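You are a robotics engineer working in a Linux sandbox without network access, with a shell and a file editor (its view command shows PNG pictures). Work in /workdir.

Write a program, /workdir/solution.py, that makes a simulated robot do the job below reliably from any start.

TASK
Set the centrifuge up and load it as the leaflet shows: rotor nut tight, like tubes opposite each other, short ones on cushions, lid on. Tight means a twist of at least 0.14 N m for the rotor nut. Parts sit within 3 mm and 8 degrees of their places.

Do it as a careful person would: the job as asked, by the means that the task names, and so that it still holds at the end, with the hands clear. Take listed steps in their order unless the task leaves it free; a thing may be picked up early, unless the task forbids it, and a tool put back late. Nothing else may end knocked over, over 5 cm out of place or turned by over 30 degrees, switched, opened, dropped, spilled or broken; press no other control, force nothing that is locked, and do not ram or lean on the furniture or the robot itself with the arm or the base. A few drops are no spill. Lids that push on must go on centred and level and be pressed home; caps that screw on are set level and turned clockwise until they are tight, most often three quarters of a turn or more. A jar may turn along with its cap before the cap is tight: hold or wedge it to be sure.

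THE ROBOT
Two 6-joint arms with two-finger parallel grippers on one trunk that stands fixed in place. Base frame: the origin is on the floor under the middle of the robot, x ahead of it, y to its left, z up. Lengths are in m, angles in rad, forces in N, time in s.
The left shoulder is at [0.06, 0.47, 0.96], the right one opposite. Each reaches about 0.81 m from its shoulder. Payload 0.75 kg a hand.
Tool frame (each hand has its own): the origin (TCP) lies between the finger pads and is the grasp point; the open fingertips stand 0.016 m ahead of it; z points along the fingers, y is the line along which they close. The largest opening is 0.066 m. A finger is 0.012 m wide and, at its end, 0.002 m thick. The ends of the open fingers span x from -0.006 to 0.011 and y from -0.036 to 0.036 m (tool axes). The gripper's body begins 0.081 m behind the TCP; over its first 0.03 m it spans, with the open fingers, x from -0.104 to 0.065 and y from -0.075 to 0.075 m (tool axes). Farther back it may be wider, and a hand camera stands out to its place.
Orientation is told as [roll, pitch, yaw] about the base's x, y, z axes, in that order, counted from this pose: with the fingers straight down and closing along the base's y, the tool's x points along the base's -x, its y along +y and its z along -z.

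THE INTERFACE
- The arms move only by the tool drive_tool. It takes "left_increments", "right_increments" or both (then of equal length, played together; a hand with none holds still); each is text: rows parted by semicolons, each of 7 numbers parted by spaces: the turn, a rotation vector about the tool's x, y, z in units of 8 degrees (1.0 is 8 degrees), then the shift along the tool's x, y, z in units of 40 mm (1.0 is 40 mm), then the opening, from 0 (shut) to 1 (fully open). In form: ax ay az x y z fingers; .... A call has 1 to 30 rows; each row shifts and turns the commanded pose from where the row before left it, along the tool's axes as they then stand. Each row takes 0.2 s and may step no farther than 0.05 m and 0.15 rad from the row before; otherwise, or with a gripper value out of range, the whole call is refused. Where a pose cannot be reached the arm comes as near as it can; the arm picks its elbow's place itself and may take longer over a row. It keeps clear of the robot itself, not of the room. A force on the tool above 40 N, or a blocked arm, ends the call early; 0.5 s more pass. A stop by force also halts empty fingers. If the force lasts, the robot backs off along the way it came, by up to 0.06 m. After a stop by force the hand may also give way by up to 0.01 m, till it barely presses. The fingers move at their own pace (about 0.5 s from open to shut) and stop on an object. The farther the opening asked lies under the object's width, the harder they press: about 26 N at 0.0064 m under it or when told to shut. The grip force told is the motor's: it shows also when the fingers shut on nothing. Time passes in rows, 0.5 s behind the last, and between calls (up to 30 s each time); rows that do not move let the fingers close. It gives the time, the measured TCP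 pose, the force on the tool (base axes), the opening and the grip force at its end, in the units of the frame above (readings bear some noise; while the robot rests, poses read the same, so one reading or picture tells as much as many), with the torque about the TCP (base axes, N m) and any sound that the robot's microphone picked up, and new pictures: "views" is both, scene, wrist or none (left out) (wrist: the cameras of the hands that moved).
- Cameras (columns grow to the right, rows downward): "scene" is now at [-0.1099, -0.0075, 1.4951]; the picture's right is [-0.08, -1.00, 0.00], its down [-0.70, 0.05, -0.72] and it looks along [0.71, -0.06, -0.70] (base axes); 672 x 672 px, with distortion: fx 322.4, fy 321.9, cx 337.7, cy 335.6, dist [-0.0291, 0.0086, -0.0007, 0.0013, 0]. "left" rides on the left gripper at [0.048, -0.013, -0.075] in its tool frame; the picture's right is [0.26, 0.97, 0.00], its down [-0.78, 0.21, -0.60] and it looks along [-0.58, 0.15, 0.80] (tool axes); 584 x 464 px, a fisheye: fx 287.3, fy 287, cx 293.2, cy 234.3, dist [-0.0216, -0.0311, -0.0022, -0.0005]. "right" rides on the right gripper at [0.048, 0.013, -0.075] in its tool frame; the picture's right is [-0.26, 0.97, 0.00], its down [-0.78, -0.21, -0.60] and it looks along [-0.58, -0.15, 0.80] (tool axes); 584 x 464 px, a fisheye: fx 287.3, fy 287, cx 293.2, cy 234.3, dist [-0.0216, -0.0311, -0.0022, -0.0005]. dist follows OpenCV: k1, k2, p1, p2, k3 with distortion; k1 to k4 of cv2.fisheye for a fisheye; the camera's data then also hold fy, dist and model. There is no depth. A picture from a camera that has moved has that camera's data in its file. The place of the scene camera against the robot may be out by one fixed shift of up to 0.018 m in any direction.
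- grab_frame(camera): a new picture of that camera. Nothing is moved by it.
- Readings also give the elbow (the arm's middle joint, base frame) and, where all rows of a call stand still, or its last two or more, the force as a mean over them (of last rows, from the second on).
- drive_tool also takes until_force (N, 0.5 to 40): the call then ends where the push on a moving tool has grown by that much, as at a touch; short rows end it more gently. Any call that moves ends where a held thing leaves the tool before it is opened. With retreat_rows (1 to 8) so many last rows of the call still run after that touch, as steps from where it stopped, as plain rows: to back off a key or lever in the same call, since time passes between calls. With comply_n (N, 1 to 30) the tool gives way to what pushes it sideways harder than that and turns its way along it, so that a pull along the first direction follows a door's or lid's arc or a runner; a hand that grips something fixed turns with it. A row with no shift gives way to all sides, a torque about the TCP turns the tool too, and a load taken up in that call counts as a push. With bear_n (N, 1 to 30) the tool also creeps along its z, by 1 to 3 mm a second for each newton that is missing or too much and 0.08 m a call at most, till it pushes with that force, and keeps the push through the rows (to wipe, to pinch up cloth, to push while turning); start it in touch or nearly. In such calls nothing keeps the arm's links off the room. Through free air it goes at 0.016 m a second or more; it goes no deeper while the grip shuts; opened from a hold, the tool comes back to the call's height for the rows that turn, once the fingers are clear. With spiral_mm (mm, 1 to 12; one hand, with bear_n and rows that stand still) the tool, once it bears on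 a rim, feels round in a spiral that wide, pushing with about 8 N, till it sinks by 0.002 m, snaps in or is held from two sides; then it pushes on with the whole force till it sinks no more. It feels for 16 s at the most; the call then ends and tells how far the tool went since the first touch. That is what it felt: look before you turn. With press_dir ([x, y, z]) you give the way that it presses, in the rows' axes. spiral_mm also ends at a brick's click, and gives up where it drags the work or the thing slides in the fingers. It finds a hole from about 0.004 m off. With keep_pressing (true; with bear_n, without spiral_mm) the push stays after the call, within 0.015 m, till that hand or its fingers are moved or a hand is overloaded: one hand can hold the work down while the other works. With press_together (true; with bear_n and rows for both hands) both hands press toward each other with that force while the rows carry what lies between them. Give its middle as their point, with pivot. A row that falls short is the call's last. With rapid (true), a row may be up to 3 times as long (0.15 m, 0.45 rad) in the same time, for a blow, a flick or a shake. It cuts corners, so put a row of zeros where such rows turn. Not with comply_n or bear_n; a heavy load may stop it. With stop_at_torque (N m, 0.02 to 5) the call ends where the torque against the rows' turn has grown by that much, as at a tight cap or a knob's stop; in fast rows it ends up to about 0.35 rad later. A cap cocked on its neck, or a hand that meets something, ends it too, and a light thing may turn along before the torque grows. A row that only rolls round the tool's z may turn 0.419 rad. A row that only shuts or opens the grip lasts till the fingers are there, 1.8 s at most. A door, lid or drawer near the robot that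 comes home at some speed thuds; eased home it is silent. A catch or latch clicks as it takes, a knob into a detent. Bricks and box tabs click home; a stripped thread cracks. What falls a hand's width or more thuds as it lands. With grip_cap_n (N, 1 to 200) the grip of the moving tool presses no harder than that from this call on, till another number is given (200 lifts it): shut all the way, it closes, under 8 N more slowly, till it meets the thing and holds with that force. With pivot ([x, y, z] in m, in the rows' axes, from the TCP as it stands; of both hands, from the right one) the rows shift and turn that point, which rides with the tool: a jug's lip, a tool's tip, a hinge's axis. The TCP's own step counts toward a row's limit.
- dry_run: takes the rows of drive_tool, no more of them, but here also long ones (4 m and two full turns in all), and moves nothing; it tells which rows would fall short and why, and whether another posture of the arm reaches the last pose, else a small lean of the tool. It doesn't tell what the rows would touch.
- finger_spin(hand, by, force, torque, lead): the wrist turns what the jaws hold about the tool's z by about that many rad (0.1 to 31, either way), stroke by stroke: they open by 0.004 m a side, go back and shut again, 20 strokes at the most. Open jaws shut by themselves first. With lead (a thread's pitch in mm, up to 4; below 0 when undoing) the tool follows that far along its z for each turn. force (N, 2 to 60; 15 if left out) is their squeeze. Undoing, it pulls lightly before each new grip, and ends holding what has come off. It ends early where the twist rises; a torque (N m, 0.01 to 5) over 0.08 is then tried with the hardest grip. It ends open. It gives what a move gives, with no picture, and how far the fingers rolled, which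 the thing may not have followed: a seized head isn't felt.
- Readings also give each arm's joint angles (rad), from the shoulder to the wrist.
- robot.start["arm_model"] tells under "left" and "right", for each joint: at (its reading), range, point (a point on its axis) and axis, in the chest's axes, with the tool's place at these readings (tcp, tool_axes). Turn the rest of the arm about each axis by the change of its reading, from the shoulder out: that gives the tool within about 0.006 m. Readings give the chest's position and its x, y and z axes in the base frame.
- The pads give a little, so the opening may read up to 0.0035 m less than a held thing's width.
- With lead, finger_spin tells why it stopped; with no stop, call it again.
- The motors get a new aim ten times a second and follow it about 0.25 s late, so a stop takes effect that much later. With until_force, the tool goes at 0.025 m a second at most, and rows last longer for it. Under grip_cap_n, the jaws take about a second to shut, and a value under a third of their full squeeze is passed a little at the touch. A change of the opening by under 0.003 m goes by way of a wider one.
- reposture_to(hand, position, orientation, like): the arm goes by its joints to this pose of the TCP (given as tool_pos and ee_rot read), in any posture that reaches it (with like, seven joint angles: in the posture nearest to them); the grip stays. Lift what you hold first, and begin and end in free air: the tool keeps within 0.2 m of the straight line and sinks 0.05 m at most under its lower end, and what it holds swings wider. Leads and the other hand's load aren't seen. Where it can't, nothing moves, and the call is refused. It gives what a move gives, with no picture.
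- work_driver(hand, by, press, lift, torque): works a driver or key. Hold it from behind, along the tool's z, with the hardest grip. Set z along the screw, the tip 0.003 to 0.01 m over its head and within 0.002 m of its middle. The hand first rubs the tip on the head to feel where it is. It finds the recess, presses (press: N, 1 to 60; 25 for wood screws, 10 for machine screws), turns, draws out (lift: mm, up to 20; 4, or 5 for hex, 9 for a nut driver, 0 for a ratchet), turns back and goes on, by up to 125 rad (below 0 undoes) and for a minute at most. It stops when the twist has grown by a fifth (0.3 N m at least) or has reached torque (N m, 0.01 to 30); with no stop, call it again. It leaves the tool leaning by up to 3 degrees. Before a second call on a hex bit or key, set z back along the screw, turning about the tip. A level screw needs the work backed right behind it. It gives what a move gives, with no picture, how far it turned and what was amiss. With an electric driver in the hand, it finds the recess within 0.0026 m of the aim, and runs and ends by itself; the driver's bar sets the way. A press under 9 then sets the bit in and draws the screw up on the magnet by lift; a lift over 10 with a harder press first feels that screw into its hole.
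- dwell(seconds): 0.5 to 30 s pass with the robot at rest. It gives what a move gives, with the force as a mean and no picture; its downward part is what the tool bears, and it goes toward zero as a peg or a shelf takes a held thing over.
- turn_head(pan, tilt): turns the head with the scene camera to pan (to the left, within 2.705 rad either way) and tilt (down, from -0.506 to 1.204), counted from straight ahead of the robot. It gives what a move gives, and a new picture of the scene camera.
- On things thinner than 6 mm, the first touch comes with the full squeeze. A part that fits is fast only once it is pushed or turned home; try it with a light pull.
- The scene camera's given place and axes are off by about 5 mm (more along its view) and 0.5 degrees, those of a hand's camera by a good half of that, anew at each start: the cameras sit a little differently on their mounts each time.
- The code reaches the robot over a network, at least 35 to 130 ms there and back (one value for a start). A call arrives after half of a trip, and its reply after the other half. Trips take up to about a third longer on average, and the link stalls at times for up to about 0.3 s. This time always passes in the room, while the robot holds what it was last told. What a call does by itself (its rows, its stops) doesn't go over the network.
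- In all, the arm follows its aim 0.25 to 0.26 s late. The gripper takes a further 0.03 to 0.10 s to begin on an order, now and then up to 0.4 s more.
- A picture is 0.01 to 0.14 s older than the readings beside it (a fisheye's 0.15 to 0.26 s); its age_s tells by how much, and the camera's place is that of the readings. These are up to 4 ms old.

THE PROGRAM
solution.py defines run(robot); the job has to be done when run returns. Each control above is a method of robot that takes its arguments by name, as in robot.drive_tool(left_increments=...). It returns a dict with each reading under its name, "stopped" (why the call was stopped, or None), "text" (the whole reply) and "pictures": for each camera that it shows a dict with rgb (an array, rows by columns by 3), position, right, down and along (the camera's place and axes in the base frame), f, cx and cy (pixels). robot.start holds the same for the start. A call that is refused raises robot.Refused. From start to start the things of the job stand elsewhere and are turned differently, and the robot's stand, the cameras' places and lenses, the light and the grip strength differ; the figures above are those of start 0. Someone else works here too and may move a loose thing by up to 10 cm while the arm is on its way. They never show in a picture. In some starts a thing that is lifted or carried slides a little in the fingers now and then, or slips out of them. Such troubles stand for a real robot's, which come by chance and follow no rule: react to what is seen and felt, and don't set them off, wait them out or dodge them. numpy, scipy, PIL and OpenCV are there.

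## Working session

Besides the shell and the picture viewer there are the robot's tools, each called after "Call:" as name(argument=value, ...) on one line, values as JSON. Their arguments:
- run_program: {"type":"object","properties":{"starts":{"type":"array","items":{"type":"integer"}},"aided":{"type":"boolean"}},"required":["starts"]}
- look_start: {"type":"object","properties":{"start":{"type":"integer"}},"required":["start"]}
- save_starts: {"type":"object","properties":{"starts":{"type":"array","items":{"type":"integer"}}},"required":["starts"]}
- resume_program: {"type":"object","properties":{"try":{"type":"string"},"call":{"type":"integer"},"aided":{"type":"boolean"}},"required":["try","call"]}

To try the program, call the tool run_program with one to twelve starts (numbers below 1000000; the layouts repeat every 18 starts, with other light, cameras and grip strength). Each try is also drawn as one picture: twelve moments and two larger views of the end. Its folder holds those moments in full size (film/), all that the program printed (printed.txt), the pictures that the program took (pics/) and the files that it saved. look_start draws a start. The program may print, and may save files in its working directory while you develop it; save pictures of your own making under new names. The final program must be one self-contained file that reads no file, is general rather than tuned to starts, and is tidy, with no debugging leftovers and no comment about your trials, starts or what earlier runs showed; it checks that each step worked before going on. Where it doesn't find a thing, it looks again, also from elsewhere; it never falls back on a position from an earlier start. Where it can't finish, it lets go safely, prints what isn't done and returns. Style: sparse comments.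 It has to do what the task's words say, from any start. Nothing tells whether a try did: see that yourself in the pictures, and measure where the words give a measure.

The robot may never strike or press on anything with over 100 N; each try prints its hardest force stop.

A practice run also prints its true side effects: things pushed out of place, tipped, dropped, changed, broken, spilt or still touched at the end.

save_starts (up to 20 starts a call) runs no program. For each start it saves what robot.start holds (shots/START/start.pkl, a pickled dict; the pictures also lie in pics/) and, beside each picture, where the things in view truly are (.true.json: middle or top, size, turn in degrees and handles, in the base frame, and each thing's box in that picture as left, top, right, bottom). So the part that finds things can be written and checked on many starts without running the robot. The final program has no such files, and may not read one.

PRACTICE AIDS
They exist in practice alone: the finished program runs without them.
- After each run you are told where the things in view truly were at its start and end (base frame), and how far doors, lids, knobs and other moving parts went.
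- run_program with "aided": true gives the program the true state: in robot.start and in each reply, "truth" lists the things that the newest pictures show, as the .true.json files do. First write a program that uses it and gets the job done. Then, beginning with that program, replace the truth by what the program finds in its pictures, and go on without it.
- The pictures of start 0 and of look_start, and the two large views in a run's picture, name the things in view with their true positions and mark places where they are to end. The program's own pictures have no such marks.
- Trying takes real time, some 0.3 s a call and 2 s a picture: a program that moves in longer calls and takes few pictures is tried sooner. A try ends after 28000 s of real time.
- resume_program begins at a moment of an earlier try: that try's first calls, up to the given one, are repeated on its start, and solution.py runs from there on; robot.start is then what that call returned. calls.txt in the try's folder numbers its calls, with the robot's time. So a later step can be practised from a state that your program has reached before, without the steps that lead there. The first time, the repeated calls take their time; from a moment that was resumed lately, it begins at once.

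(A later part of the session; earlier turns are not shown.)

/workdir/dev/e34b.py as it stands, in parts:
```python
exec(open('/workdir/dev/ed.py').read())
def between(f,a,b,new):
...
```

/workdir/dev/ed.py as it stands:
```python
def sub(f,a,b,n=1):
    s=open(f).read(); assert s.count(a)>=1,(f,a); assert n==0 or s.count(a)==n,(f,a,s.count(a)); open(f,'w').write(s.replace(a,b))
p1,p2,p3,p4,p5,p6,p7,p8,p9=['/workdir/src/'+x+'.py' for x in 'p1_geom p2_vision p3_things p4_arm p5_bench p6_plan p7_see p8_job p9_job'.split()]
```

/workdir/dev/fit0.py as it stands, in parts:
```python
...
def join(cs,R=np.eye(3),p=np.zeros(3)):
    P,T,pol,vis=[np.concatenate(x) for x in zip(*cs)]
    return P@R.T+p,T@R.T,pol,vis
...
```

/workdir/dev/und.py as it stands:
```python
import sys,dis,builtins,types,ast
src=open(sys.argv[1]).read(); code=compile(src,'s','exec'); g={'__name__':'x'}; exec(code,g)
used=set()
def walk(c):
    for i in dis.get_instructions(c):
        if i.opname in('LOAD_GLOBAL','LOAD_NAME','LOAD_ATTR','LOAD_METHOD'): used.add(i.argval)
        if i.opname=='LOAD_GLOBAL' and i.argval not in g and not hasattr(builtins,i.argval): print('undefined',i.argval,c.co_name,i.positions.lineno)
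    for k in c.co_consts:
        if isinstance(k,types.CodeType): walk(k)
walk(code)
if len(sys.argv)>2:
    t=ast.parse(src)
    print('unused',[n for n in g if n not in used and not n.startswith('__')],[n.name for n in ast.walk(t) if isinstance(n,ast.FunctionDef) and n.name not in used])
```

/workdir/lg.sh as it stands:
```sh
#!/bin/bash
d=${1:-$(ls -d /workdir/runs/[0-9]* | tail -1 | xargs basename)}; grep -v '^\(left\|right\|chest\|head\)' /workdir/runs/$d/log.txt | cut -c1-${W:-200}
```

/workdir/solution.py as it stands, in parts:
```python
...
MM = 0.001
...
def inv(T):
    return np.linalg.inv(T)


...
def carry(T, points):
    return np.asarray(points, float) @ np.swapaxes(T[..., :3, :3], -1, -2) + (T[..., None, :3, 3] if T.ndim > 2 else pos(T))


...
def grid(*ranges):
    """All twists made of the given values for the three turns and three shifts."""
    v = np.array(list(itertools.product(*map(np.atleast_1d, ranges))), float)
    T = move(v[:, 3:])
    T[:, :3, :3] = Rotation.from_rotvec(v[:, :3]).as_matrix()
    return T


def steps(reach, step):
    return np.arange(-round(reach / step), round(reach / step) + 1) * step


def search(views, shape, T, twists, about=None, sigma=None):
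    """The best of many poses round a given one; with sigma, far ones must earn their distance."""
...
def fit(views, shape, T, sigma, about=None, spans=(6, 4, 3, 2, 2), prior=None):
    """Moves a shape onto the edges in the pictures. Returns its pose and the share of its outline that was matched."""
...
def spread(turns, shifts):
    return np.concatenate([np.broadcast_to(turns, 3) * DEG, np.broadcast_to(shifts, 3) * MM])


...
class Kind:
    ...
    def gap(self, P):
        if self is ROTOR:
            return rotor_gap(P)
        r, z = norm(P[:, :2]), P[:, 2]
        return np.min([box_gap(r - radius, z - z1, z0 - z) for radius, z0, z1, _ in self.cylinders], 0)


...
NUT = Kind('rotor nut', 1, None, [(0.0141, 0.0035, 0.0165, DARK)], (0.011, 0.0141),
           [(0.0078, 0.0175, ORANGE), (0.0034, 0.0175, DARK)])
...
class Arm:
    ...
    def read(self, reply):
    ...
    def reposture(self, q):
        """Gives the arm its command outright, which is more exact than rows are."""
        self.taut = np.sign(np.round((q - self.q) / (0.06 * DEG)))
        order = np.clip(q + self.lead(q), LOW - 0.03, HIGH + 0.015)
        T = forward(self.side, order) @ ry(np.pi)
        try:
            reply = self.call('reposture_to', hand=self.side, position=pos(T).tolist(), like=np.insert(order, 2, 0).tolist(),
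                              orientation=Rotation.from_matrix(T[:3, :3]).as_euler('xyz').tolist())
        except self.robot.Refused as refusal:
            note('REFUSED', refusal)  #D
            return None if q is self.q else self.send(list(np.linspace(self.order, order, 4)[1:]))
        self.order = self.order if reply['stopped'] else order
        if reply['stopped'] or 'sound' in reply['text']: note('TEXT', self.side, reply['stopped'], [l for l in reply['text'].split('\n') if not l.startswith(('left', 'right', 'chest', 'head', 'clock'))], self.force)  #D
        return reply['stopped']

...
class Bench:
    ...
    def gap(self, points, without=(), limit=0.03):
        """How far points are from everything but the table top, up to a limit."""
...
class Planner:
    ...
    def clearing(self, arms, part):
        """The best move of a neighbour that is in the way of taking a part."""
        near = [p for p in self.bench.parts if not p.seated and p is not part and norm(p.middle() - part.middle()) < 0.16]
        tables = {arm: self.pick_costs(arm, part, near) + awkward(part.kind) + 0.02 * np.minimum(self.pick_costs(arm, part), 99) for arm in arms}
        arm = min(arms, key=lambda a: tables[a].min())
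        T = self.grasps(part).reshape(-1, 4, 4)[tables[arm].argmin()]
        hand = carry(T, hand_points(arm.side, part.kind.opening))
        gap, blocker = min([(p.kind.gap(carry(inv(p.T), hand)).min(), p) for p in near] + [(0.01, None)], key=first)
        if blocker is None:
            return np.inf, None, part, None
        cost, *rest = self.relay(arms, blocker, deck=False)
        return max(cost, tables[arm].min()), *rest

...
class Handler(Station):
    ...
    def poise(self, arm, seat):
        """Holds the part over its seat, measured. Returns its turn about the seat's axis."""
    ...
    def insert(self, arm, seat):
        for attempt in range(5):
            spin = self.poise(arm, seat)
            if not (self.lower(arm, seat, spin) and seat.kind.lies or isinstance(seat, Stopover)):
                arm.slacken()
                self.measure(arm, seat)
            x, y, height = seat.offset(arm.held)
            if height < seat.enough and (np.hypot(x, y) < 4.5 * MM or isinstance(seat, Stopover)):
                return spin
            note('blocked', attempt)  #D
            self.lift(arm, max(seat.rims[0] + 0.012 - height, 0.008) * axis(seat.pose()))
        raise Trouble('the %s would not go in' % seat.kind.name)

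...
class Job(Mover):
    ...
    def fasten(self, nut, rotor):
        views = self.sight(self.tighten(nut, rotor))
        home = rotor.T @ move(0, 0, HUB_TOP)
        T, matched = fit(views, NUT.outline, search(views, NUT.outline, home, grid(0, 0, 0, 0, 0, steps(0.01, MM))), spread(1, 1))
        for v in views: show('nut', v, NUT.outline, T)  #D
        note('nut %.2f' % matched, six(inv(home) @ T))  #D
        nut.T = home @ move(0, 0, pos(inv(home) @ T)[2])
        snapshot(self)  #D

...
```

```bash
cd /workdir; ./lg.sh 034_start107 | sed -n '60,80p;540,760p' | grep -v 'settle\|  up' | cut -c1-200
```

```text
 95  332 far sleeve right 0.85 0.96 103 [ -0.6   0.3   0.  657.2  -8.9 740. ] [-1.1  0.4  1.1]
 95  333   grip 3.8 [  48.6 -117.3  -25.3   54.5   -0.    47.1] [ 0.6   1.18  0.69  0.44  0.34 -0.5 ]
 97  344   near 0.82 74 [ 0.4  0.6 -2.1] [ -0.1   0.    0.  657.6  -8.3 737.9]
104  354   shut 22.1 [ 0.1  0.1  0.3 -1.3 -0.8 -0.7]
105  359 place sleeve 0.2 [ 0.39  0.77  1.46 -0.8   1.46  2.3 ]
107  372 TROUBLE the sleeve slipped out of the fingers
109  378 found sleeve 1 [  65.8   71.4  -65.8  530.1 -434.3  751.5] [0.62 0.92]
109  379 options clear [(np.float64(4.0), 'l', 'rotor nut', [0.529, 0.596, 0.74])]
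111  386 far rotor nut left 0.93 0.97 87 [  0.1   0.6   0.  659.8  64.  740. ] [ 0.6 -0.4 -0.7]
111  386   grip 4.6 [ -35.2 -131.2   14.6   11.5    0.    19.3] [ 0.62  1.2   0.74 -0.15  0.42  0.22]
113  393   near 0.82 87 [-0.3  0.2  0.2] [ -0.3  -0.   -0.  659.6  64.2 740.2]
564 1605   shut 22.4 [-0.1  0.1 -0.2 -0.8  0.9 -1.3]
565 1609 place sleeve 3.3 [ 0.77  0.69  1.38  1.38  0.63 -1.73]
572 1636   anchor casi right 0.99 122 [-0.1 -0.1 -0.1  0.7 -2.   0.4]
572 1636   anchor casi left 0.97 122 [-0.  -0.2  0.1  0.9 -0.9 -0.4]
572 1636   track 0.95 [54, 90] [-0.2 -0.2 -0.1  0.1  0.2  0.5] 29.4
572 1636   anchor land right 0.94 143 [ 0.1 -0.1  0.   0.   0.2  0.5]
572 1636   anchor land left 0.97 168 [ 0.   0.1  0.  -0.7  0.2 -0.6]
572 1636   held 0.81 [49, 49, 49] [-0.  -0.3  0.4  1.3 -0.4 -2.2] to seat [  -0.5   -0.4 -179.4    4.4    0.5   77.7]
572 1636    lower [ 0.3 -0.3] [ 4.4  0.5 77.7] [1.4 0.6 1.8] 0
573 1639    lower [0.1 0.1] [ 0.7  0.7 71.8] [0.4 0.4 0.5] 0
574 1640    lower [-0.2  0.1] [ 0.1  0.4 65.6] [0.6 0.4 0.8] 0
575 1642    lower [-0.2  0.1] [ 0.2  1.  60.2] [-0.1  0.4  0.7] 0
576 1644    lower [-0.2 -0.1] [ 0.2  0.1 56.5] [-0.9  1.6  2.4] 0
577 1648    lower [-0.3 -0.5] [-0.1  0.4 56.2] [0.1 2.1 5.1] 3
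578 1652    lower [-0.3 -0.6] [-0.1 -0.7 56.1] [0.5 3.3 4.5] 7
580 1663    coax sle 0 V1 -1.9 [ 0.8 -0.9  0. ] [1.5 0. ] [2.7 5.3 2.2]
582 1673    coax sle 1 V1 -1.9 [-1.2  0.6  0.5] [-1.2  1.1] [ 3.1  6.7 -1.5]
584 1679    coax sle 2 V1 -1.9 [ 0.2 -0.2 -0. ] [ 0.2 -1.8] [1.5 3.4 2.8]
587 1689   anchor casi right 0.97 147 [-0.1  0.4 -0.4  0.3  0.4  0.1]
587 1689   anchor casi left 0.97 117 [-0.1 -0.1 -0.1  0.7 -0.4  0.6]
587 1689   track 0.94 [63, 76] [-0.1 -0.2  0.4  0.2 -0.5  0.5] 29.3
587 1689   anchor land right 0.89 167 [-0.   0.   0.2 -0.7  0.3 -0.5]
587 1689   anchor land left 0.9 145 [ 0.2  0.1  0.  -0.6  1.5 -0. ]
587 1689 blocked 0
588 1695 place sleeve 3.4 [ 0.78  0.7   1.36  1.37  0.63 -1.74]
594 1709   anchor casi right 0.97 119 [ 0.2 -0.3  0.2  0.2 -0.3  0.7]
594 1709   anchor casi left 0.94 132 [-0.1 -0.2 -0.   0.6 -1.2 -0.4]
594 1709   track 0.97 [50, 88] [-0.2 -0.3 -0.  -0.  -0.3  0.5] 29.7
594 1709   anchor land right 0.9 137 [-0.1 -0.3  0.1  0.2 -0.1 -0.2]
594 1709   anchor land left 0.9 154 [ 0.2  0.2 -0.  -1.2  1.2 -0.5]
594 1709   held 0.77 [48, 40, 48] [ 0.  -0.9 -0.1 -0.3  0.  -1.8] to seat [  -2.2    0.7 -179.5    1.8    0.3   80.7]
594 1709    lower [-0.5 -1.4] [ 1.8  0.3 80.7] [1.2 0.9 2.1] 0
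595 1711    lower [-0.2  0.1] [ 0.7  0.3 74.8] [-3.6 -3.8 -0.1] 0
596 1713    lower [-0.1  0.1] [ 0.4  1.9 70.2] [ 0.7 -0.1  0.6] 0
597 1714    lower [0. 0.] [-0.7 -0.3 63.9] [ 3.6  3.7 -1.5] 0
598 1715    lower [-0.1 -0.2] [ 0.1  0.2 60.7] [ 1.5  3.  -0.9] 0
599 1717    lower [-0.3 -0.3] [ 0.1  0.1 56.4] [0.4 0.7 1.5] 0
600 1722    lower [-0.3 -0.3] [-0.  0. 56.] [1.2 2.6 4.8] 3
601 1725    lower [ 0.1 -0.7] [-0.7 -0.1 56.1] [0.8 3.6 6.3] 7
603 1732    coax sle 0 V1 -1.9 [1.  1.  2.5] [1.5 0. ] [2.  3.1 5.2]
605 1744    coax sle 1 V1 -1.9 [-2.9 -0.7  2.2] [-1.2  1.1] [2.7 7.7 3. ]
607 1750    coax sle 2 V1 -1.9 [-0.5 -0.7  1.8] [ 0.2 -1.8] [3.6 5.8 7.9]
610 1759   anchor casi right 0.96 144 [ 0.1  0.4 -0.4  0.3  0.3  0. ]
610 1759   anchor casi left 0.96 126 [-0.2 -0.2  0.   1.5 -1.   0.8]
610 1759   track 0.93 [65, 69] [ 0.1 -0.2 -2.2  0.  -0.2  0.5] 29.7
610 1759   anchor land right 0.9 167 [ 0.  -0.1  0.1 -0.3  0.3 -0. ]
610 1759   anchor land left 0.95 130 [ 0.2  0.2  0.2 -1.4  1.1 -0.6]
610 1759 blocked 1
611 1765 place sleeve 4.6 [ 0.79  0.69  1.38  1.35  0.58 -1.69]
616 1775   anchor casi right 0.96 114 [ 0.1 -0.1  0.1  0.2 -0.4  0. ]
616 1775   anchor casi left 0.96 129 [-0.1 -0.1 -0.1  1.1 -0.8  0.5]
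616 1775   track 0.91 [48, 89] [-0.2 -0.3  0.  -0.1 -0.   0.5] 27.5
616 1775   anchor land right 0.91 135 [ 0.5  0.3  0.1 -0.7  0.6  2.3]
616 1775   anchor land left 0.95 150 [ 0.   0.2  0.  -1.1  0.3 -0.7]
616 1775   held 0.84 [48, 34, 48] [-0.   4.9 -0.7 -0.8  0.  -0.5] to seat [   6.8    0.9 -179.8    6.7    0.5   81.8]
616 1775    lower [-0.6  4.3] [ 6.7  0.5 81.8] [1.2 0.2 0.9] 0
617 1778    lower [ 0. -0.] [ 0.9  0.7 76. ] [1.  0.1 0.7] 0
618 1779    lower [ 0.1 -0.1] [ 0.6  0.4 70.7] [0.6 1.  1.7] 0
619 1780    lower [ 0.1 -0.1] [ 0.5  0.1 65.6] [0.3 1.  1.4] 0
620 1781    lower [-0.3 -0.1] [ 0.  -0.2 60.9] [0.3 1.  0.8] 0
621 1783    lower [-0.3 -0.1] [ 0.  -0.2 56. ] [-0.4  0.8  2.2] 0
622 1788    lower [-0.4 -0.6] [-0.2 -0.1 55.7] [1.4 2.1 4.3] 3
624 1797    coax sle 0 V1 -2.3 [1.5 0.9 2.2] [1.5 0. ] [2.1 4.  4.1]
626 1807    coax sle 1 V1 -2.3 [-2.3  0.5  1.5] [-1.2  1.1] [3.1 5.9 3.9]
628 1814    coax sle 2 V1 -2.3 [ 0.5 -0.6  1.6] [ 0.2 -1.8] [2.2 4.3 5.7]
631 1823   anchor casi right 0.93 137 [-0.4  0.1 -0.3  0.9 -0.3 -1.5]
631 1823   anchor casi left 0.94 125 [-0.1 -0.2 -0.1  1.3 -0.8  0.7]
631 1823   track 0.87 [65, 69] [ 0.2 -0.3 -1.7  0.1 -0.4  0.6] 27.6
631 1823   anchor land right 0.75 161 [-0.2 -0.4  0.1  0.1 -0.  -0.2]
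631 1823   anchor land left 0.94 126 [ 0.2  0.3 -0.1 -1.9  1.3 -0.4]
631 1823 blocked 2
632 1828 place sleeve 14.9 [ 0.79  0.69  1.44  1.61  0.57 -1.91]
637 1840   anchor casi right 0.97 109 [ 0.   0.1  0.1 -0.1 -0.3 -0.5]
637 1840   anchor casi left 0.96 126 [-0.2 -0.3  0.1  1.9 -1.2  0.4]
637 1840   track 0.89 [46, 88] [-0.2 -0.3  0.4 -0.  -0.   0.6] 25.9
637 1840   anchor land right 0.96 128 [ 0.4  0.1  0.1 -0.5  0.3  2.7]
637 1840   anchor land left 0.92 145 [-0.   0.2 -0.1 -0.9 -0.1 -0.5]
637 1841   held 0.81 [48, 31, 48] [ 0.   7.2  0.   0.1  0.  -0.9] to seat [-10.4   0.8 179.4  10.   -0.9  81.3]
637 1841    lower [0.5 6.6] [10.  -0.9 81.3] [0.  0.2 1.5] 0
638 1844    lower [-0.2 -0. ] [ 0.6  1.  75.3] [-0.5  0.7  1.3] 0
639 1845    lower [-0.  -0.2] [ 0.1  0.1 71.8] [0.  0.4 1. ] 0
640 1846    lower [-0.  -0.1] [ 0.1  0.5 67.3] [0.9 1.5 1.5] 0
641 1847    lower [ 0.1 -0. ] [ 0.3  0.4 60.6] [1.  1.2 1.3] 0
642 1849    lower [ 0.1 -0.2] [-0.  -0.4 56.1] [-0.5  1.9  2.2] 0
643 1853    lower [-0.2 -0.6] [ 0.1 -0.2 55.3] [0.7 2.9 4.1] 3
644 1856    lower [ 0.  -0.7] [-0.1 -0.2 55.2] [1.9 3.4 6.2] 6
646 1863    coax sle 0 V1 -2.8 [ 1.4 -0.   0.7] [1.5 0. ] [-0.1  3.3  1.6]
648 1875    coax sle 1 V1 -2.8 [-1.8  1.   2.3] [-1.2  1.1] [1.8 5.3 3.7]
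650 1882    coax sle 2 V1 -2.8 [-0.1 -1.   2.1] [ 0.2 -1.8] [1.9 4.6 3.8]
653 1889   anchor casi right 0.82 127 [-0.2  0.5 -0.2  0.  -0.  -1.7]
653 1889   anchor casi left 0.98 121 [-0.  -0.2  0.1  0.8  0.2  0.6]
653 1889   track 0.91 [59, 67] [ 0.  -0.4  2.6 -0.2 -0.3  0.5] 26.3
653 1889   anchor land right 0.74 148 [-0.1 -0.5  0.  -0.4 -0.   0.8]
653 1889   anchor land left 0.93 123 [ 0.1  0.5 -0.1 -2.7  0.5 -0.6]
653 1889 blocked 3
654 1894 place sleeve 30.1 [ 0.76  0.73  1.44  1.81  0.69 -2.14]
659 1904   anchor casi right 0.95 101 [ 0.1 -0.   0.1  1.  -1.1 -1.5]
659 1904   anchor casi left 0.96 123 [-0.1 -0.5  0.1  2.6 -0.5  0.6]
659 1904   track 0.93 [45, 90] [-0.2 -0.2  0.1 -0.2 -0.2  0.5] 28.9
659 1904   anchor land right 0.95 122 [ 0.1 -0.2  0.  -0.   0.3  0.4]
659 1904   anchor land left 0.92 144 [ 0.1  0.3 -0.  -1.9  0.4 -0.7]
659 1904   held 0.78 [45, 30, 45] [ 0.1  3.9 -0.   1.3  0.3 -2.9] to seat [   5.7   -0.1 -179.8    7.1   -0.2   78.4]
659 1904    lower [0.1 3.7] [ 7.1 -0.2 78.4] [0.3 0.5 1.1] 0
660 1906    lower [-0.1  0.1] [ 0.8  0.8 72.9] [0.3 0.4 1.7] 0
661 1906    lower [-0.1 -0.2] [ 0.   0.8 66.6] [0.1 0.9 2.4] 0
662 1907    lower [-0.1 -0.2] [-0.2 -0.1 60.3] [0.7 1.5 2. ] 0
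663 1909    lower [-0.1 -0.3] [-0.4  0.2 55.3] [1.  1.1 2. ] 0
664 1911    lower [-0.1 -0.7] [-0.2  0.2 54.8] [2.2 0.7 4.1] 3
665 1915    lower [ 0.4 -0.6] [-0.2  0.9 54.7] [2.4 4.8 9.1] 6
667 1922    coax sle 0 V1 -3.3 [ 0.5 -1.  -0. ] [1. 0.] [2.6 4.7 3.3]
669 1931    coax sle 1 V1 -3.3 [-1.1 -0.   3.6] [-0.8  0.7] [1.7 4.6 3.7]
671 1941    coax sle 2 V1 -3.3 [ 0.6 -0.7  3. ] [ 0.1 -1.2] [0.4 3.5 4.5]
673 1953    coax sle 3 V1 -3.3 [0.5 0.4 2.9] [0.8 1. ] [2.6 5.6 5. ]
675 1961    coax sle 4 V1 -3.3 [-1.1  0.4  2.6] [-1.4 -0.2] [2.2 4.2 4.1]
677 1971    coax sle 5 V1 -3.3 [ 1.2 -1.6  2.6] [ 1.3 -0.8] [1.5 6.3 4.9]
680 1979   anchor casi right 0.75 104 [-0.2  0.3 -0.  -0.9  0.9  0.3]
680 1979   anchor casi left 1.0 111 [-0.1 -0.4 -0.   1.9 -0.4  0.7]
680 1980   track 0.85 [50, 67] [ 0.2 -0.5  4.  -0.   0.4  0.5] 29.0
680 1980   anchor land right 0.72 118 [-0.2 -0.5 -0.3  1.7  0.9 -3.1]
680 1980   anchor land left 0.95 111 [ 0.  -0.  -0.  -0.2  0.4 -0.5]
680 1980 blocked 4
681 1984 TROUBLE the sleeve would not go in
709 2069 found sleeve 10 [ 101.1   41.4 -101.1  377.4 -400.2  748.4] [0.74 0.82]
709 2070 options sleeve [ 0.38 -0.4   0.75] [(np.float64(2.3), 'r', 'sleeve', [0.422, -0.005, 0.778])]
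712 2081 far sleeve right 0.82 1.00 87 [ 101.3   41.3 -101.3  376.5 -401.   751.5] [-0.9 -0.7  3.1]
712 2081   grip 2.3 [  -0.  -110.    -0.    62.    -0.    32.7] [-0.14  0.25  2.6   1.35  0.27  0.96]
714 2087   near 0.84 77 [ 1.5  1.3 -3.9] [ 101.    41.  -101.7  378.  -399.6  747.6]
722 2096   shut 22.2 [-0.4  0.2 -0.4  2.   1.4 -1.2]
723 2103 place sleeve 0.2 [ 0.82  0.76  1.04  0.64  0.87 -1.05]
730 2135   anchor casi right 0.99 137 [ 0.   0.   0.   0.5 -1.5  1.3]
730 2135   anchor casi left 0.98 173 [ 0.  -0.1 -0.1  1.3 -0.5 -0.3]
730 2135   track 0.97 [58, 87] [-0.2 -0.2 -0.1  0.1 -0.1  0.5] 33.0
730 2135   anchor land right 0.97 156 [ 0.3  0.1  0.  -0.4  0.9  0.3]
730 2135   anchor land left 0.95 185 [-0.1  0.1  0.  -0.5 -0.3 -0.3]
730 2136   held 0.64 [62, 47, 62] [-0.  -2.3  0.   0.3 -0.5 -2.1] to seat [  -4.2   -0.5 -179.6    0.6   -1.8   79.4]
730 2136    lower [ 0.3 -2.7] [ 0.6 -1.8 79.4] [-0.3  0.3  2.7] 0
731 2138    lower [-0.2 -0.1] [-0.6  0.  74.2] [-4.1 -4.9  0.1] 0
732 2139    lower [0.1 0.2] [-0.   0.7 66.8] [ 4.5  4.9 -0.5] 0
733 2142    lower [0.2 0.3] [-1.  -0.5 57. ] [5.9 4.8 0. ] 0
734 2146    lower [-0.2 -0.3] [-0.5 -0.1 55.4] [4.9 5.8 1.8] 2
735 2151    lower [-0.3 -0.7] [-0.6  0.1 55.3] [5.1 6.4 1.9] 5
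737 2157    coax sle 0 V1 -2.7 [ 0.5 -0.4  0.4] [1.5 0. ] [6.9 8.5 0.1]
739 2169    coax sle 1 V1 -2.7 [-1.6  1.4  0.4] [-1.2  1.1] [4.8 6.1 0.6]
741 2175    coax sle 2 V1 -2.7 [-2.1 -1.4  2.6] [ 0.2 -1.8] [6.4 7.5 6. ]
744 2184   anchor casi right 0.97 130 [-0.4 -0.1 -0.2  0.8 -0.9 -0.8]
744 2184   anchor casi left 0.98 170 [ 0.  -0.1 -0.1  0.7  0.2  0.2]
744 2184   track 0.95 [64, 72] [ 0.2 -0.5  0.7  0.2 -0.1  0.5] 32.9
744 2184   anchor land right 0.94 148 [ 0.  -0.   0.1 -0.2  0.2 -0.3]
744 2184   anchor land left 0.95 166 [-0.   0.1  0.3 -1.  -0.3 -0.2]
744 2184 blocked 0
745 2192 place sleeve 0.2 [ 0.83  0.79  0.98  0.59  0.92 -1.01]
751 2208   anchor casi right 0.98 133 [-0.1 -0.  -0.  -0.  -0.3  0.4]
751 2208   anchor casi left 0.96 179 [ 0.1 -0.1 -0.1  1.4  0.  -0.7]
751 2208   track 0.93 [59, 88] [-0.2 -0.3 -0.3  0.1  0.1  0.6] 33.6
751 2208   anchor land right 0.97 150 [ 0.3  0.   0.  -0.2  0.9  0.8]
751 2209   anchor land left 0.91 190 [-0.  -0.   0.1  0.  -0.3 -0.2]
751 2209   held 0.79 [53, 50, 53] [-0.1  3.2  0.3  0.   0.1 -0.3] to seat [   4.6   -0.6 -179.3    6.5   -1.4   79.6]
751 2209    lower [0.4 2.9] [ 6.5 -1.4 79.6] [1.3 1.2 1.4] 0
752 2211    lower [0.  0.5] [ 0.   1.2 68.6] [ 6.1  5.5 -0.8] 0
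753 2212    lower [0.  0.3] [-0.3  0.8 62.5] [ 4.8  5.4 -0.7] 0
754 2214    lower [ 0.1 -0.1] [-0.8  0.  56.1] [ 4.5  5.9 -1.1] 0
755 2216    lower [ 0.2 -0.2] [-0.7 -0.1 50.1] [ 5.5  5.6 -1.7] 0
756 2218    lower [0.2 0.1] [ 0.1 -0.8 40.2] [ 5.4  5.6 -2.5] 0
757 2222    lower [-0.1 -0.1] [-0.2 -0.7 30.1] [ 5.5  6.7 -1.8] 0
758 2227    lower [-0.1 -0. ] [-0.3 -1.1 23.1] [1.5 3.  1.4] 0
759 2232    lower [-0.2 -0.1] [-0.2 -0.8 16.2] [0.8 2.9 1. ] 0
760 2237    lower [-0.2 -0.2] [-0.4 -1.4  9.3] [-0.4  2.2  1.9] 0
761 2243    lower [ 0. -0.] [-0.1 -0.4  8.1] [-3.5 -0.7  0.2] 0
761 2243 turn back 33.4
768 2269   anchor casi right 0.96 157 [-0.2  0.1 -0.1  0.1 -0.4 -0.6]
768 2269   anchor casi left 0.98 191 [ 0.  -0.  -0.1 -0.3  0.5  0.3]
768 2270   track 0.96 [83, 84] [ 0.  -0.3  2.  -0.3 -0.3  0.5] 30.0
768 2270   anchor land right 0.92 194 [-0.1  0.1 -0.  -0.1 -0.2 -0.6]
768 2270   anchor land left 0.96 197 [-0.1  0.1  0.3 -0.5 -1.1 -0.5]
768 2270   after 0.93 [36, 56] [-0.6 -1.3  0.   1.2 -0.3  0.4] [-0.23  0.32  0.4 ]
768 2270 snapshot 2270
768 2270 snapshot 2270
768 2271 pairs [[0.84 1.05 1.67 0.83 0.86 0.87]
 [1.04 1.25 1.8  1.03 1.06 1.06]]
768 2272 options cushion [0.48 0.28 0.74] [(np.float64(0.8), 'l', 'cushion', [0.352, 0.036, 0.78])]
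770 2279   tray 0.84 [-0.   0.  -0.2  0.5 -0.4 -0. ]
770 2279 far cushion left 1.00 0.99 36 [ -0.6  -1.8   0.  478.4 281.1 744. ] [ 0.5 -0.3 -0. ]
770 2280   grip 0.8 [ -44.1 -164.5    3.9    6.7    0.    28.2] [ 0.42  0.57  1.8   0.01  0.56 -0.1 ]
772 2285   near 1.00 36 [ 0.5 -0.7 -1.4] [ -0.6  -1.8  -0.  478.9 280.5 742.6]
```

```bash
cd /workdir; cat > dev/strip.py <<'EOF'
import glob, re
out = []
for f in sorted(glob.glob('/workdir/src/p*.py')):
    for l in open(f).read().split('\n')[:-1]:
        if l.rstrip().endswith('#D'):
            continue
        if '  #R ' in l:
            l = re.match(' *', l).group() + l.split('  #R ')[1]
        out.append(l)
open('/workdir/solution.py', 'w').write('\n'.join(out) + '\n')
EOF
cat > dev/unused.py <<'EOF'
import ast, sys, collections
src = open(sys.argv[1]).read(); tree = ast.parse(src)
loads = collections.Counter()
for n in ast.walk(tree):
    if isinstance(n, ast.Name) and isinstance(n.ctx, ast.Load): loads[n.id] += 1
    if isinstance(n, ast.Attribute) and isinstance(n.ctx, ast.Load): loads['.' + n.attr] += 1
for n in tree.body:
    names = [n.name] if isinstance(n, (ast.FunctionDef, ast.ClassDef)) else [t.id for t in ast.walk(n) if isinstance(t, ast.Name) and isinstance(t.ctx, ast.Store)] if isinstance(n, ast.Assign) else [(a.asname or a.name) for a in n.names] if isinstance(n, (ast.Import, ast.ImportFrom)) else []
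    for x in names:
        if not loads[x]: print('unused global', x, n.lineno)
for c in [n for n in tree.body if isinstance(n, ast.ClassDef)]:
    for f in c.body:
        if isinstance(f, ast.FunctionDef) and not f.name.startswith('__') and not loads['.' + f.name]: print('unused method', c.name, f.name)
for n in ast.walk(tree):
    if isinstance(n, ast.Attribute) and isinstance(n.ctx, ast.Store) and not loads['.' + n.attr]: print('unused attr', n.attr, n.lineno)
for f in ast.walk(tree):
    if isinstance(f, ast.FunctionDef):
        L = {n.id for n in ast.walk(f) if isinstance(n, ast.Name) and isinstance(n.ctx, ast.Load)}
        S = {n.id for n in ast.walk(f) if isinstance(n, ast.Name) and isinstance(n.ctx, ast.Store)} | {a.arg for a in f.args.args} | {n.name for n in ast.walk(f) if isinstance(n, ast.ExceptHandler) and n.name} | {n.name for n in ast.walk(f) if isinstance(n, ast.FunctionDef) and n is not f}
        u = S - L - {'_', 'self'}
        if u: print('unused local', f.name, f.lineno, u)
print('longest lines', sorted((len(l), i + 1) for i, l in enumerate(src.split('\n')))[-8:], 'lines', src.count('\n'))
EOF
python3 dev/strip.py; python3 -m py_compile solution.py; python3 dev/und.py solution.py; python3 dev/unused.py solution.py; grep -n '#' solution.py | cut -c1-160; grep -n 'note(\|show(\|snapshot\|six(\|truth\|open(' solution.py
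```

```text
unused local finger_outline 437 {'eye'}
unused local label_outline 488 {'eye'}
unused local leaflet_outline 516 {'eye'}
unused local tray_outline 568 {'eye'}
unused local reposture 807 {'refusal'}
unused local catches 1099 {'part'}
unused local clearing 1238 {'gap'}
unused local insert 1862 {'attempt'}
unused local fasten 2233 {'matched'}
longest lines [(139, 1747), (140, 2061), (142, 1511), (144, 2278), (145, 1241), (145, 1953), (147, 1263), (152, 1031)] lines 2313
29:# ---------------------------------------------------------------- poses
116:# ---------------------------------------------------------------- kinematics
150:# ---------------------------------------------------------------- outlines
151:# An outline has a row for each point: place, direction of travel, and the mix of log colours that is higher on its left.
220:# ---------------------------------------------------------------- pictures
426:# ---------------------------------------------------------------- the hand
429:# Sections of a finger, in mm: z, the span of x, and the span of y counted outward from half the opening.
474:# ---------------------------------------------------------------- the centrifuge, from its spindle's axis at the table
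511:# ---------------------------------------------------------------- the leaflet, from the middle of its lower edge
526:# ---------------------------------------------------------------- the rotor, with a hole on its x axis
562:# ---------------------------------------------------------------- the trays
592:# ---------------------------------------------------------------- the parts
674:# ---------------------------------------------------------------- an arm
676:# What the readings miss: joint offsets, the joints' give under gravity, the fingers' place on the wrist, the shoulder's.
881:# ---------------------------------------------------------------- what stands on the table
1058:# ---------------------------------------------------------------- choosing grips, ways and viewpoints
1401:# ---------------------------------------------------------------- moving about and looking
1703:# ---------------------------------------------------------------- picking and placing
2002:# ---------------------------------------------------------------- getting at parts that are shut in
2156:# ---------------------------------------------------------------- the job
993:    def in_the_open(self, point, eye, room):
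1006:                    and self.in_the_open(P, pos(view.T), min(kind.grip_radius, height) / 2)):
```

```bash
cd /workdir; head -c 1500 runs/034_start98/calls.txt; echo; ls runs/034_start98/pics | head; ls runs/034_start98/pics | wc -l; du -sh runs; df -h /workdir | tail -1; ./lg.sh 034_start98 | grep -n 'cushion\|TROUBLE\|tray\|cup\|tip\|leave\|pushed' | sed -n '1,200p' | cut -c1-190 | tail -75
```

```text
1 1.8 s reposture_to
2 1.9 s grab_frame
3 3.8 s reposture_to
4 3.9 s grab_frame
5 5.1 s turn_head
6 9.5 s drive_tool
7 9.6 s grab_frame
8 15.2 s drive_tool
9 15.3 s grab_frame
10 22.5 s drive_tool
11 27.6 s drive_tool
12 27.7 s grab_frame
13 33.0 s drive_tool
14 33.0 s grab_frame
15 39.8 s drive_tool
16 41.2 s drive_tool
17 41.2 s grab_frame
18 44.8 s drive_tool
19 44.8 s grab_frame
20 49.8 s drive_tool
21 53.0 s drive_tool
22 53.0 s grab_frame
23 60.5 s drive_tool
24 61.3 s drive_tool
25 61.3 s grab_frame
26 68.9 s drive_tool
27 75.4 s drive_tool
28 76.4 s drive_tool
29 76.4 s grab_frame
30 82.5 s drive_tool
31 82.6 s grab_frame
32 89.5 s drive_tool
33 91.5 s drive_tool
34 91.5 s grab_frame
35 94.6 s drive_tool
36 94.6 s grab_frame
37 97.4 s drive_tool
38 97.5 s grab_frame
39 99.7 s drive_tool
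40 99.7 s grab_frame
41 101.9 s drive_tool
42 102.0 s grab_frame
43 104.6 s drive_tool
44 104.7 s grab_frame
45 107.0 s drive_tool
46 107.1 s grab_frame
47 111.3 s drive_tool
48 115.1 s drive_tool
49 115.1 s grab_frame
50 117.3 s drive_tool
51 117.4 s grab_frame
52 119.4 s drive_tool
53 119.4 s grab_frame
54 122.0 s drive_tool
55 122.1 s grab_frame
56 124.3 s drive_tool
57 124.3 s grab_frame
58 127.9 s drive_tool
59 141.1 s drive_tool
60 141.2 s grab_frame
61 144.0 s drive_tool
62 144.1 s grab_frame
63 144.9 s reposture_to
64 145.7 s reposture_to
65 146.4 s reposture_to
66 147.6 s drive_tool
67 150.1 s drive_tool
68 153.4 s drive_tool
69 158.7 s drive_tool
70 159.7 s drive_tool
71 159.
000_left.json
000_left.png
000_right.json
000_right.png
000_scene.json
000_scene.png
002_left.json
002_left.png
004_right.json
004_right.png
430
2.3G	runs
/dev/vda        252G  4.4G   77G   6% /
29: 58  225 found cushion 21 [  0.    0.8  -0.  262.6 218.5 737.4] [5.   0.93]
72: 96  312 found cushion 1 [  0.3   0.5   0.  450.3 110.  740. ] [0.81 0.65]
284:303  973   tray 0.80 [-0.   0.  -0.1 -1.   0.1 -0. ]
321:335 1047   tray 0.86 [ 0.  -0.   0.2  0.5  0.2 -0. ]
359:368 1121   tray 0.07 [ 0.   0.  -0.  -0.3  0.  -0. ]
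397:400 1188   tray 0.71 [-0.  -0.   0.7  2.7 -1.5 -0. ]
439:436 1281   tray 0.93 [-0.   0.  -0.6 -2.  -0.8 -0. ]
477:466 1353 options cushion [0.26 0.22 0.74] [(np.float64(1.0), 'l', 'cushion', [0.456, -0.097, 0.78])]
478:468 1359 far cushion left 1.00 0.99 36 [  0.2  -0.9   0.  264.7 217.2 740. ] [ 2.1 -1.3  2.6]
486:475 1369 place cushion 2.9 [ 0.8   0.79  1.1   0.57  0.79 -0.73]
509:493 1419 options cushion [0.45 0.11 0.74] [(np.float64(12.9), 'l', 'cushion', [0.445, 0.062, 0.78]), (np.float64(10.3), 'l', 'cushion', [0.353, 0.072, 0.841]), (inf, None, 'cushion', Non
510:495 1426 far cushion left 0.11 0.00 36 [  0.    0.    0.  458.1 113.6 740. ] [ 7.8  3.6 -0. ]
511:495 1426 TROUBLE the cushion is not where it was
512:499 1438 found cushion 2 [  0.    1.5  -0.  514.2  42.1 828.4] [0.59 0.31]
513:499 1438 options cushion [0.51 0.04 0.83] [(np.float64(4.2), 'r', 'cushion', [0.445, 0.062, 0.78])]
514:501 1442 far cushion right 0.19 0.00 36 [ -0.    0.1   0.  512.   34.4 828.7] [-2.3 -7.6  0.3]
515:501 1442 TROUBLE the cushion is not where it was
516:504 1450 found cushion 1 [ -69.2   69.4   69.2  233.2 -351.1  746.5] [0.52 0.58]
517:504 1451 options cushion [ 0.23 -0.33  0.75] [(np.float64(6.5), 'r', 'cushion', [0.445, 0.062, 0.78]), (np.float64(6.8), 'r', 'cushion', [0.361, -0.116, 0.841])]
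518:506 1460 far cushion right 0.44 0.00 36 [  68.2   70.   -68.2  232.4 -322.8  746.5] [-0.9  8.6 -0. ]
521:508 1465 TROUBLE the cushion is not where it was
522:547 1562   tray 0.93 [ 0.6 -0.3  0.  -0.5  1.2 -2.1] [  0.6  -0.3  -0.2 439.  251.9 737.9]
523:547 1562   cups [121.03 131.56 125.88  38.27  81.58  66.44]
524:547 1563 tip out [59.5 48.3 10.   9.3]
525:549 1570   tray 0.93 [-0.4  0.3 -0.1 -0.1  0.2  0. ] [  0.2  -0.   -0.3 438.9 252.2 737.9]
526:551 1575   tray 0.89 [ 0.2  0.6 -0.2 -0.5  0.4  1.6] [  0.4   0.5  -0.5 438.4 252.6 739.5]
530:555 1579   cup grip 25.7 [-0.2 -0.1  0.   0.1  0.2  0.6] [ 67.1 162.   -2.9 129.9  18.1  31.8] [ 0.36  0.87  1.18  0.03  1.06 -0.43]
533:558 1590   leave [  0.    0.1   0.1 439.8 371.9 738.9] [0.1 1.8 0.8] 25.5
534:562 1598   tray 0.93 [ 0.1  0.   1.8  0.6 -3.4 -1.4] [  0.1   0.    1.9 440.4 368.5 738.6]
535:562 1598 tip 1.5
536:564 1605   tray 0.58 [0.  0.1 0.8 5.7 1.  0.1] [  0.1   0.1   2.7 446.  369.7 738.6]
537:566 1609   tray 0.70 [-0.1 -0.5 -2.7  1.7  3.2 -0.5] [  0.1  -0.3   0.  447.6 373.  738.2]
542:571 1614   cup grip 25.3 [-0.1 -0.  -0.1 -0.6  0.3 -0.2] [ -48.6  117.3   25.3  122.8 -105.2   29.6] [ 0.67  0.97  1.33 -1.15  1.13  2.19]
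543:572 1619   tipping 0 [-0.8  0.4  0.1  3.4  2.7  5. ] [ 5.6 -4.1 -3.3] [0.15 0.23 0.26] 25.3
545:575 1630   tipping 3 [-0.7  0.5 -0.3  1.6  3.4  4.6] [ 5.  -1.5 -2.2] [0.06 0.27 0.09] 25.3
547:578 1641   tipping 6 [-0.8  0.2 -0.4 -0.2  5.3  3.5] [-6.1 -2.  -2.4] [-0.02 -0.04  0.17] 25.6
549:581 1650   tipping 9 [ 0.5  0.   0.4  0.1 -2.5 -2. ] [-6.  -2.7  2.8] [ 0.07 -0.11  0.06] 25.5
551:584 1657   tipping 12 [ 0.1 -0.2  0.  -2.2  1.8 -0.4] [-5.1 -5.4  0.3] [0.05 0.04 0.16] 25.5
554:593 1689   leave [ -0.    0.1   0.3 445.9 372.5 738.6] [ 0.   0.5 -1.2] 25.5
555:597 1697   tray 0.90 [ 0.2 -0.3 -0.3 -2.5  0.7 -2.3] [  0.2  -0.3  -0.  443.3 373.2 737.7]
556:599 1703   tray 0.85 [ 0.6 -0.2  0.4 -0.2 -0.4 -2.6] [  0.8  -0.5   0.3 443.2 372.8 735.2]
557:601 1706   tray 0.75 [ 0.   0.6  0.1  0.1 -1.   1.8] [  0.9   0.1   0.4 443.3 371.8 737. ]
562:606 1711   cup grip 25.6 [-0.1 -0.1 -0.1 -0.4 -0.1 -0.6] [ 67.1 162.   -2.9 129.9  18.1  31.8] [ 0.14  0.79  1.35  0.04  0.96 -0.64]
565:609 1717   leave [ -0.1   0.2  -0.4 437.8 251.1 738.1] [-3.4  0.4 -3.5] 25.0
566:613 1724   tray 0.90 [  0.2   0.1 -12.5  -2.7  30.8  -1.3] [  0.2   0.1 -12.9 435.3 282.  738.7]
567:615 1729   tray 0.76 [ 0.2 -0.7 -0.  -1.1 -1.5 -2.3] [  0.3  -0.6 -12.9 434.  280.8 736.4]
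571:619 1738   pushed [-0.3 -1.5 12.2 -4.1  1.7  0.1] [5.3 4.3 1.1]
572:622 1745   tray 0.89 [ 0.2  0.1 -5.5 -7.4 -8.2 -1.4] [  0.2   0.1  -5.8 431.5 243.8 738.6]
574:624 1749 found cushion 1 [  1.   -0.8  -0.  578.3 598.6 740. ] [0.97 1.  ]
575:624 1750 options cushion [0.58 0.6  0.74] [(np.float64(4.5), 'l', 'cushion', [0.445, 0.062, 0.78])]
576:626 1757 far cushion left 1.00 0.96 36 [ -0.6  -0.4  -0.  575.8 599.  740. ] [-2.4  0.4 -0. ]
584:633 1771 place cushion 5.9 [ 0.84  0.65  1.27  0.1   0.78 -0.49]
612:656 1843   tray 0.51 [-0.  -0.   0.2  0.4 -0.4 -0. ]
649:688 1927   tray 0.48 [-0.  -0.   0.1 -0.4  0.1 -0. ]
724:751 2052   tray 0.38 [ 0.  -0.  -0.   0.6 -1.1 -0. ]
762:782 2110   tray 0.64 [-0.  -0.  -0.   0.2 -4.2  0. ]
797:811 2186   tray 0.46 [ 0.  -0.  -0.1  0.7  3.2 -0. ]
```

```bash
cd /workdir; cat > dev/e35.py <<'EOF'
exec(open('/workdir/dev/ed.py').read())
sub(p4, "        except self.robot.Refused as refusal:\n", "        except self.robot.Refused as refusal:  #R except self.robot.Refused:\n")
sub(p6, "        gap, blocker = min([(p.kind.gap(carry(inv(p.T), hand)).min(), p) for p in near] + [(0.01, None)], key=first)\n",
        "        _, blocker = min([(p.kind.gap(carry(inv(p.T), hand)).min(), p) for p in near] + [(0.01, None)], key=first)\n")
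sub(p8, "        for attempt in range(5):\n            spin = self.poise(arm, seat)\n", "        for attempt in range(5):  #R for _ in range(5):\n            spin = self.poise(arm, seat)\n")
sub(p9, "        T, matched = fit(views, NUT.outline, search(views, NUT.outline, home, grid(0, 0, 0, 0, 0, steps(0.01, MM))), spread(1, 1))\n",
        "        T = search(views, NUT.outline, home, grid(0, 0, 0, 0, 0, steps(0.01, MM)))\n        T, matched = fit(views, NUT.outline, T, spread(1, 1))  #R T, _ = fit(views, NUT.outline, T, spread(1, 1))\n")
EOF
python3 dev/e35.py; python3 dev/strip.py; python3 -m py_compile solution.py; python3 dev/und.py solution.py; python3 dev/unused.py solution.py; sed -n '2095,2125p;2295,2315p' solution.py; cp -r src src_035; cp solution.py dev/final_035.py
```

```text
unused local finger_outline 437 {'eye'}
unused local label_outline 488 {'eye'}
unused local leaflet_outline 516 {'eye'}
unused local tray_outline 568 {'eye'}
unused local catches 1099 {'part'}
longest lines [(139, 1747), (140, 2061), (142, 1511), (144, 2279), (145, 1241), (145, 1953), (147, 1263), (152, 1031)] lines 2314
    def square_up(self, arm, i, goal, outward):
        """A tray swings round the cup that it is dragged by: pushes its other end back into line."""
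        trays, corner = self.bench.trays, np.array([-0.1, outward * TRAY_HALF[1], 0])

        def step():
            arm.fix, self.watcher = np.eye(4), None
            hold = move(corner + [0, outward * 2 * MM, 4 * MM]) @ aim(0, 0) @ move(0, 0, -FINGER[0, 0])
            beside = move(0, outward * 0.01, 0) @ hold
            self.travel(arm, arm.joints(standoff(trays[i] @ beside)), 0)
            self.spot_tray(arm.look(), i, 0.008)
            T = trays[i] @ beside
            arm.glide(move(0.02 * UP) @ T)
            arm.settle(T, spread(3, 1.5))
            arm.glide(move((pos(goal @ hold) - pos(T)) * [1, 1, 0]) @ T, speed=0.25)
            trays[i] = goal
            self.lift(arm, outward * 0.005 * goal[:3, 1] + 0.02 * UP)
            for view in self.look_at(arm, pos(goal), 0.28):
                self.spot_tray(view, i, 0.032)

        self.persist(step, lambda: (carry(inv(goal) @ trays[i], corner) - corner)[1] * outward < 0.025, 2)

    def tip(self, arm, i, outward):
        """Rolls a tray over its outer edge, shakes it, and rolls it back."""
        cost, hold = self.planner.tipping(arm, i, self.bench.trays[i], outward)
        if cost > HOPELESS:
            raise Trouble('the tray cannot be tipped')
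        self.take_tray(arm, i, hold)
        path = arm.joints(tipped(self.bench.trays[i], outward, TIPPING) @ hold)
        if not arm.follow(path, 0.5):
            arm.send([arm.order + path[-2] - path[-1], arm.order] * 4 + [arm.order] * 3)
        arm.follow(path[norm(path - arm.q).argmin()::-1], 0.5)
            self.steps[0][1]()
            self.steps.pop(0)

    def finish(self):
        """Puts down whatever is still held and takes the hands away."""
        def away():
            return [arm for arm in self.arms if abs(arm.q - self.home(arm)).max() > 0.2]

        if self.bench.machine.T is not None:
            self.persist(lambda: self.park(away()[0]), lambda: not away(), 5)


def run(robot):
    job = Job(robot)
    for stage in (job.work, job.finish):
        try:
            stage()
        except Exception as trouble:
            print('Stopped:', trouble)
    print('Not done: ' + ', '.join(name for name, _ in job.steps) if job.steps else 'The centrifuge is set up and loaded.')
```

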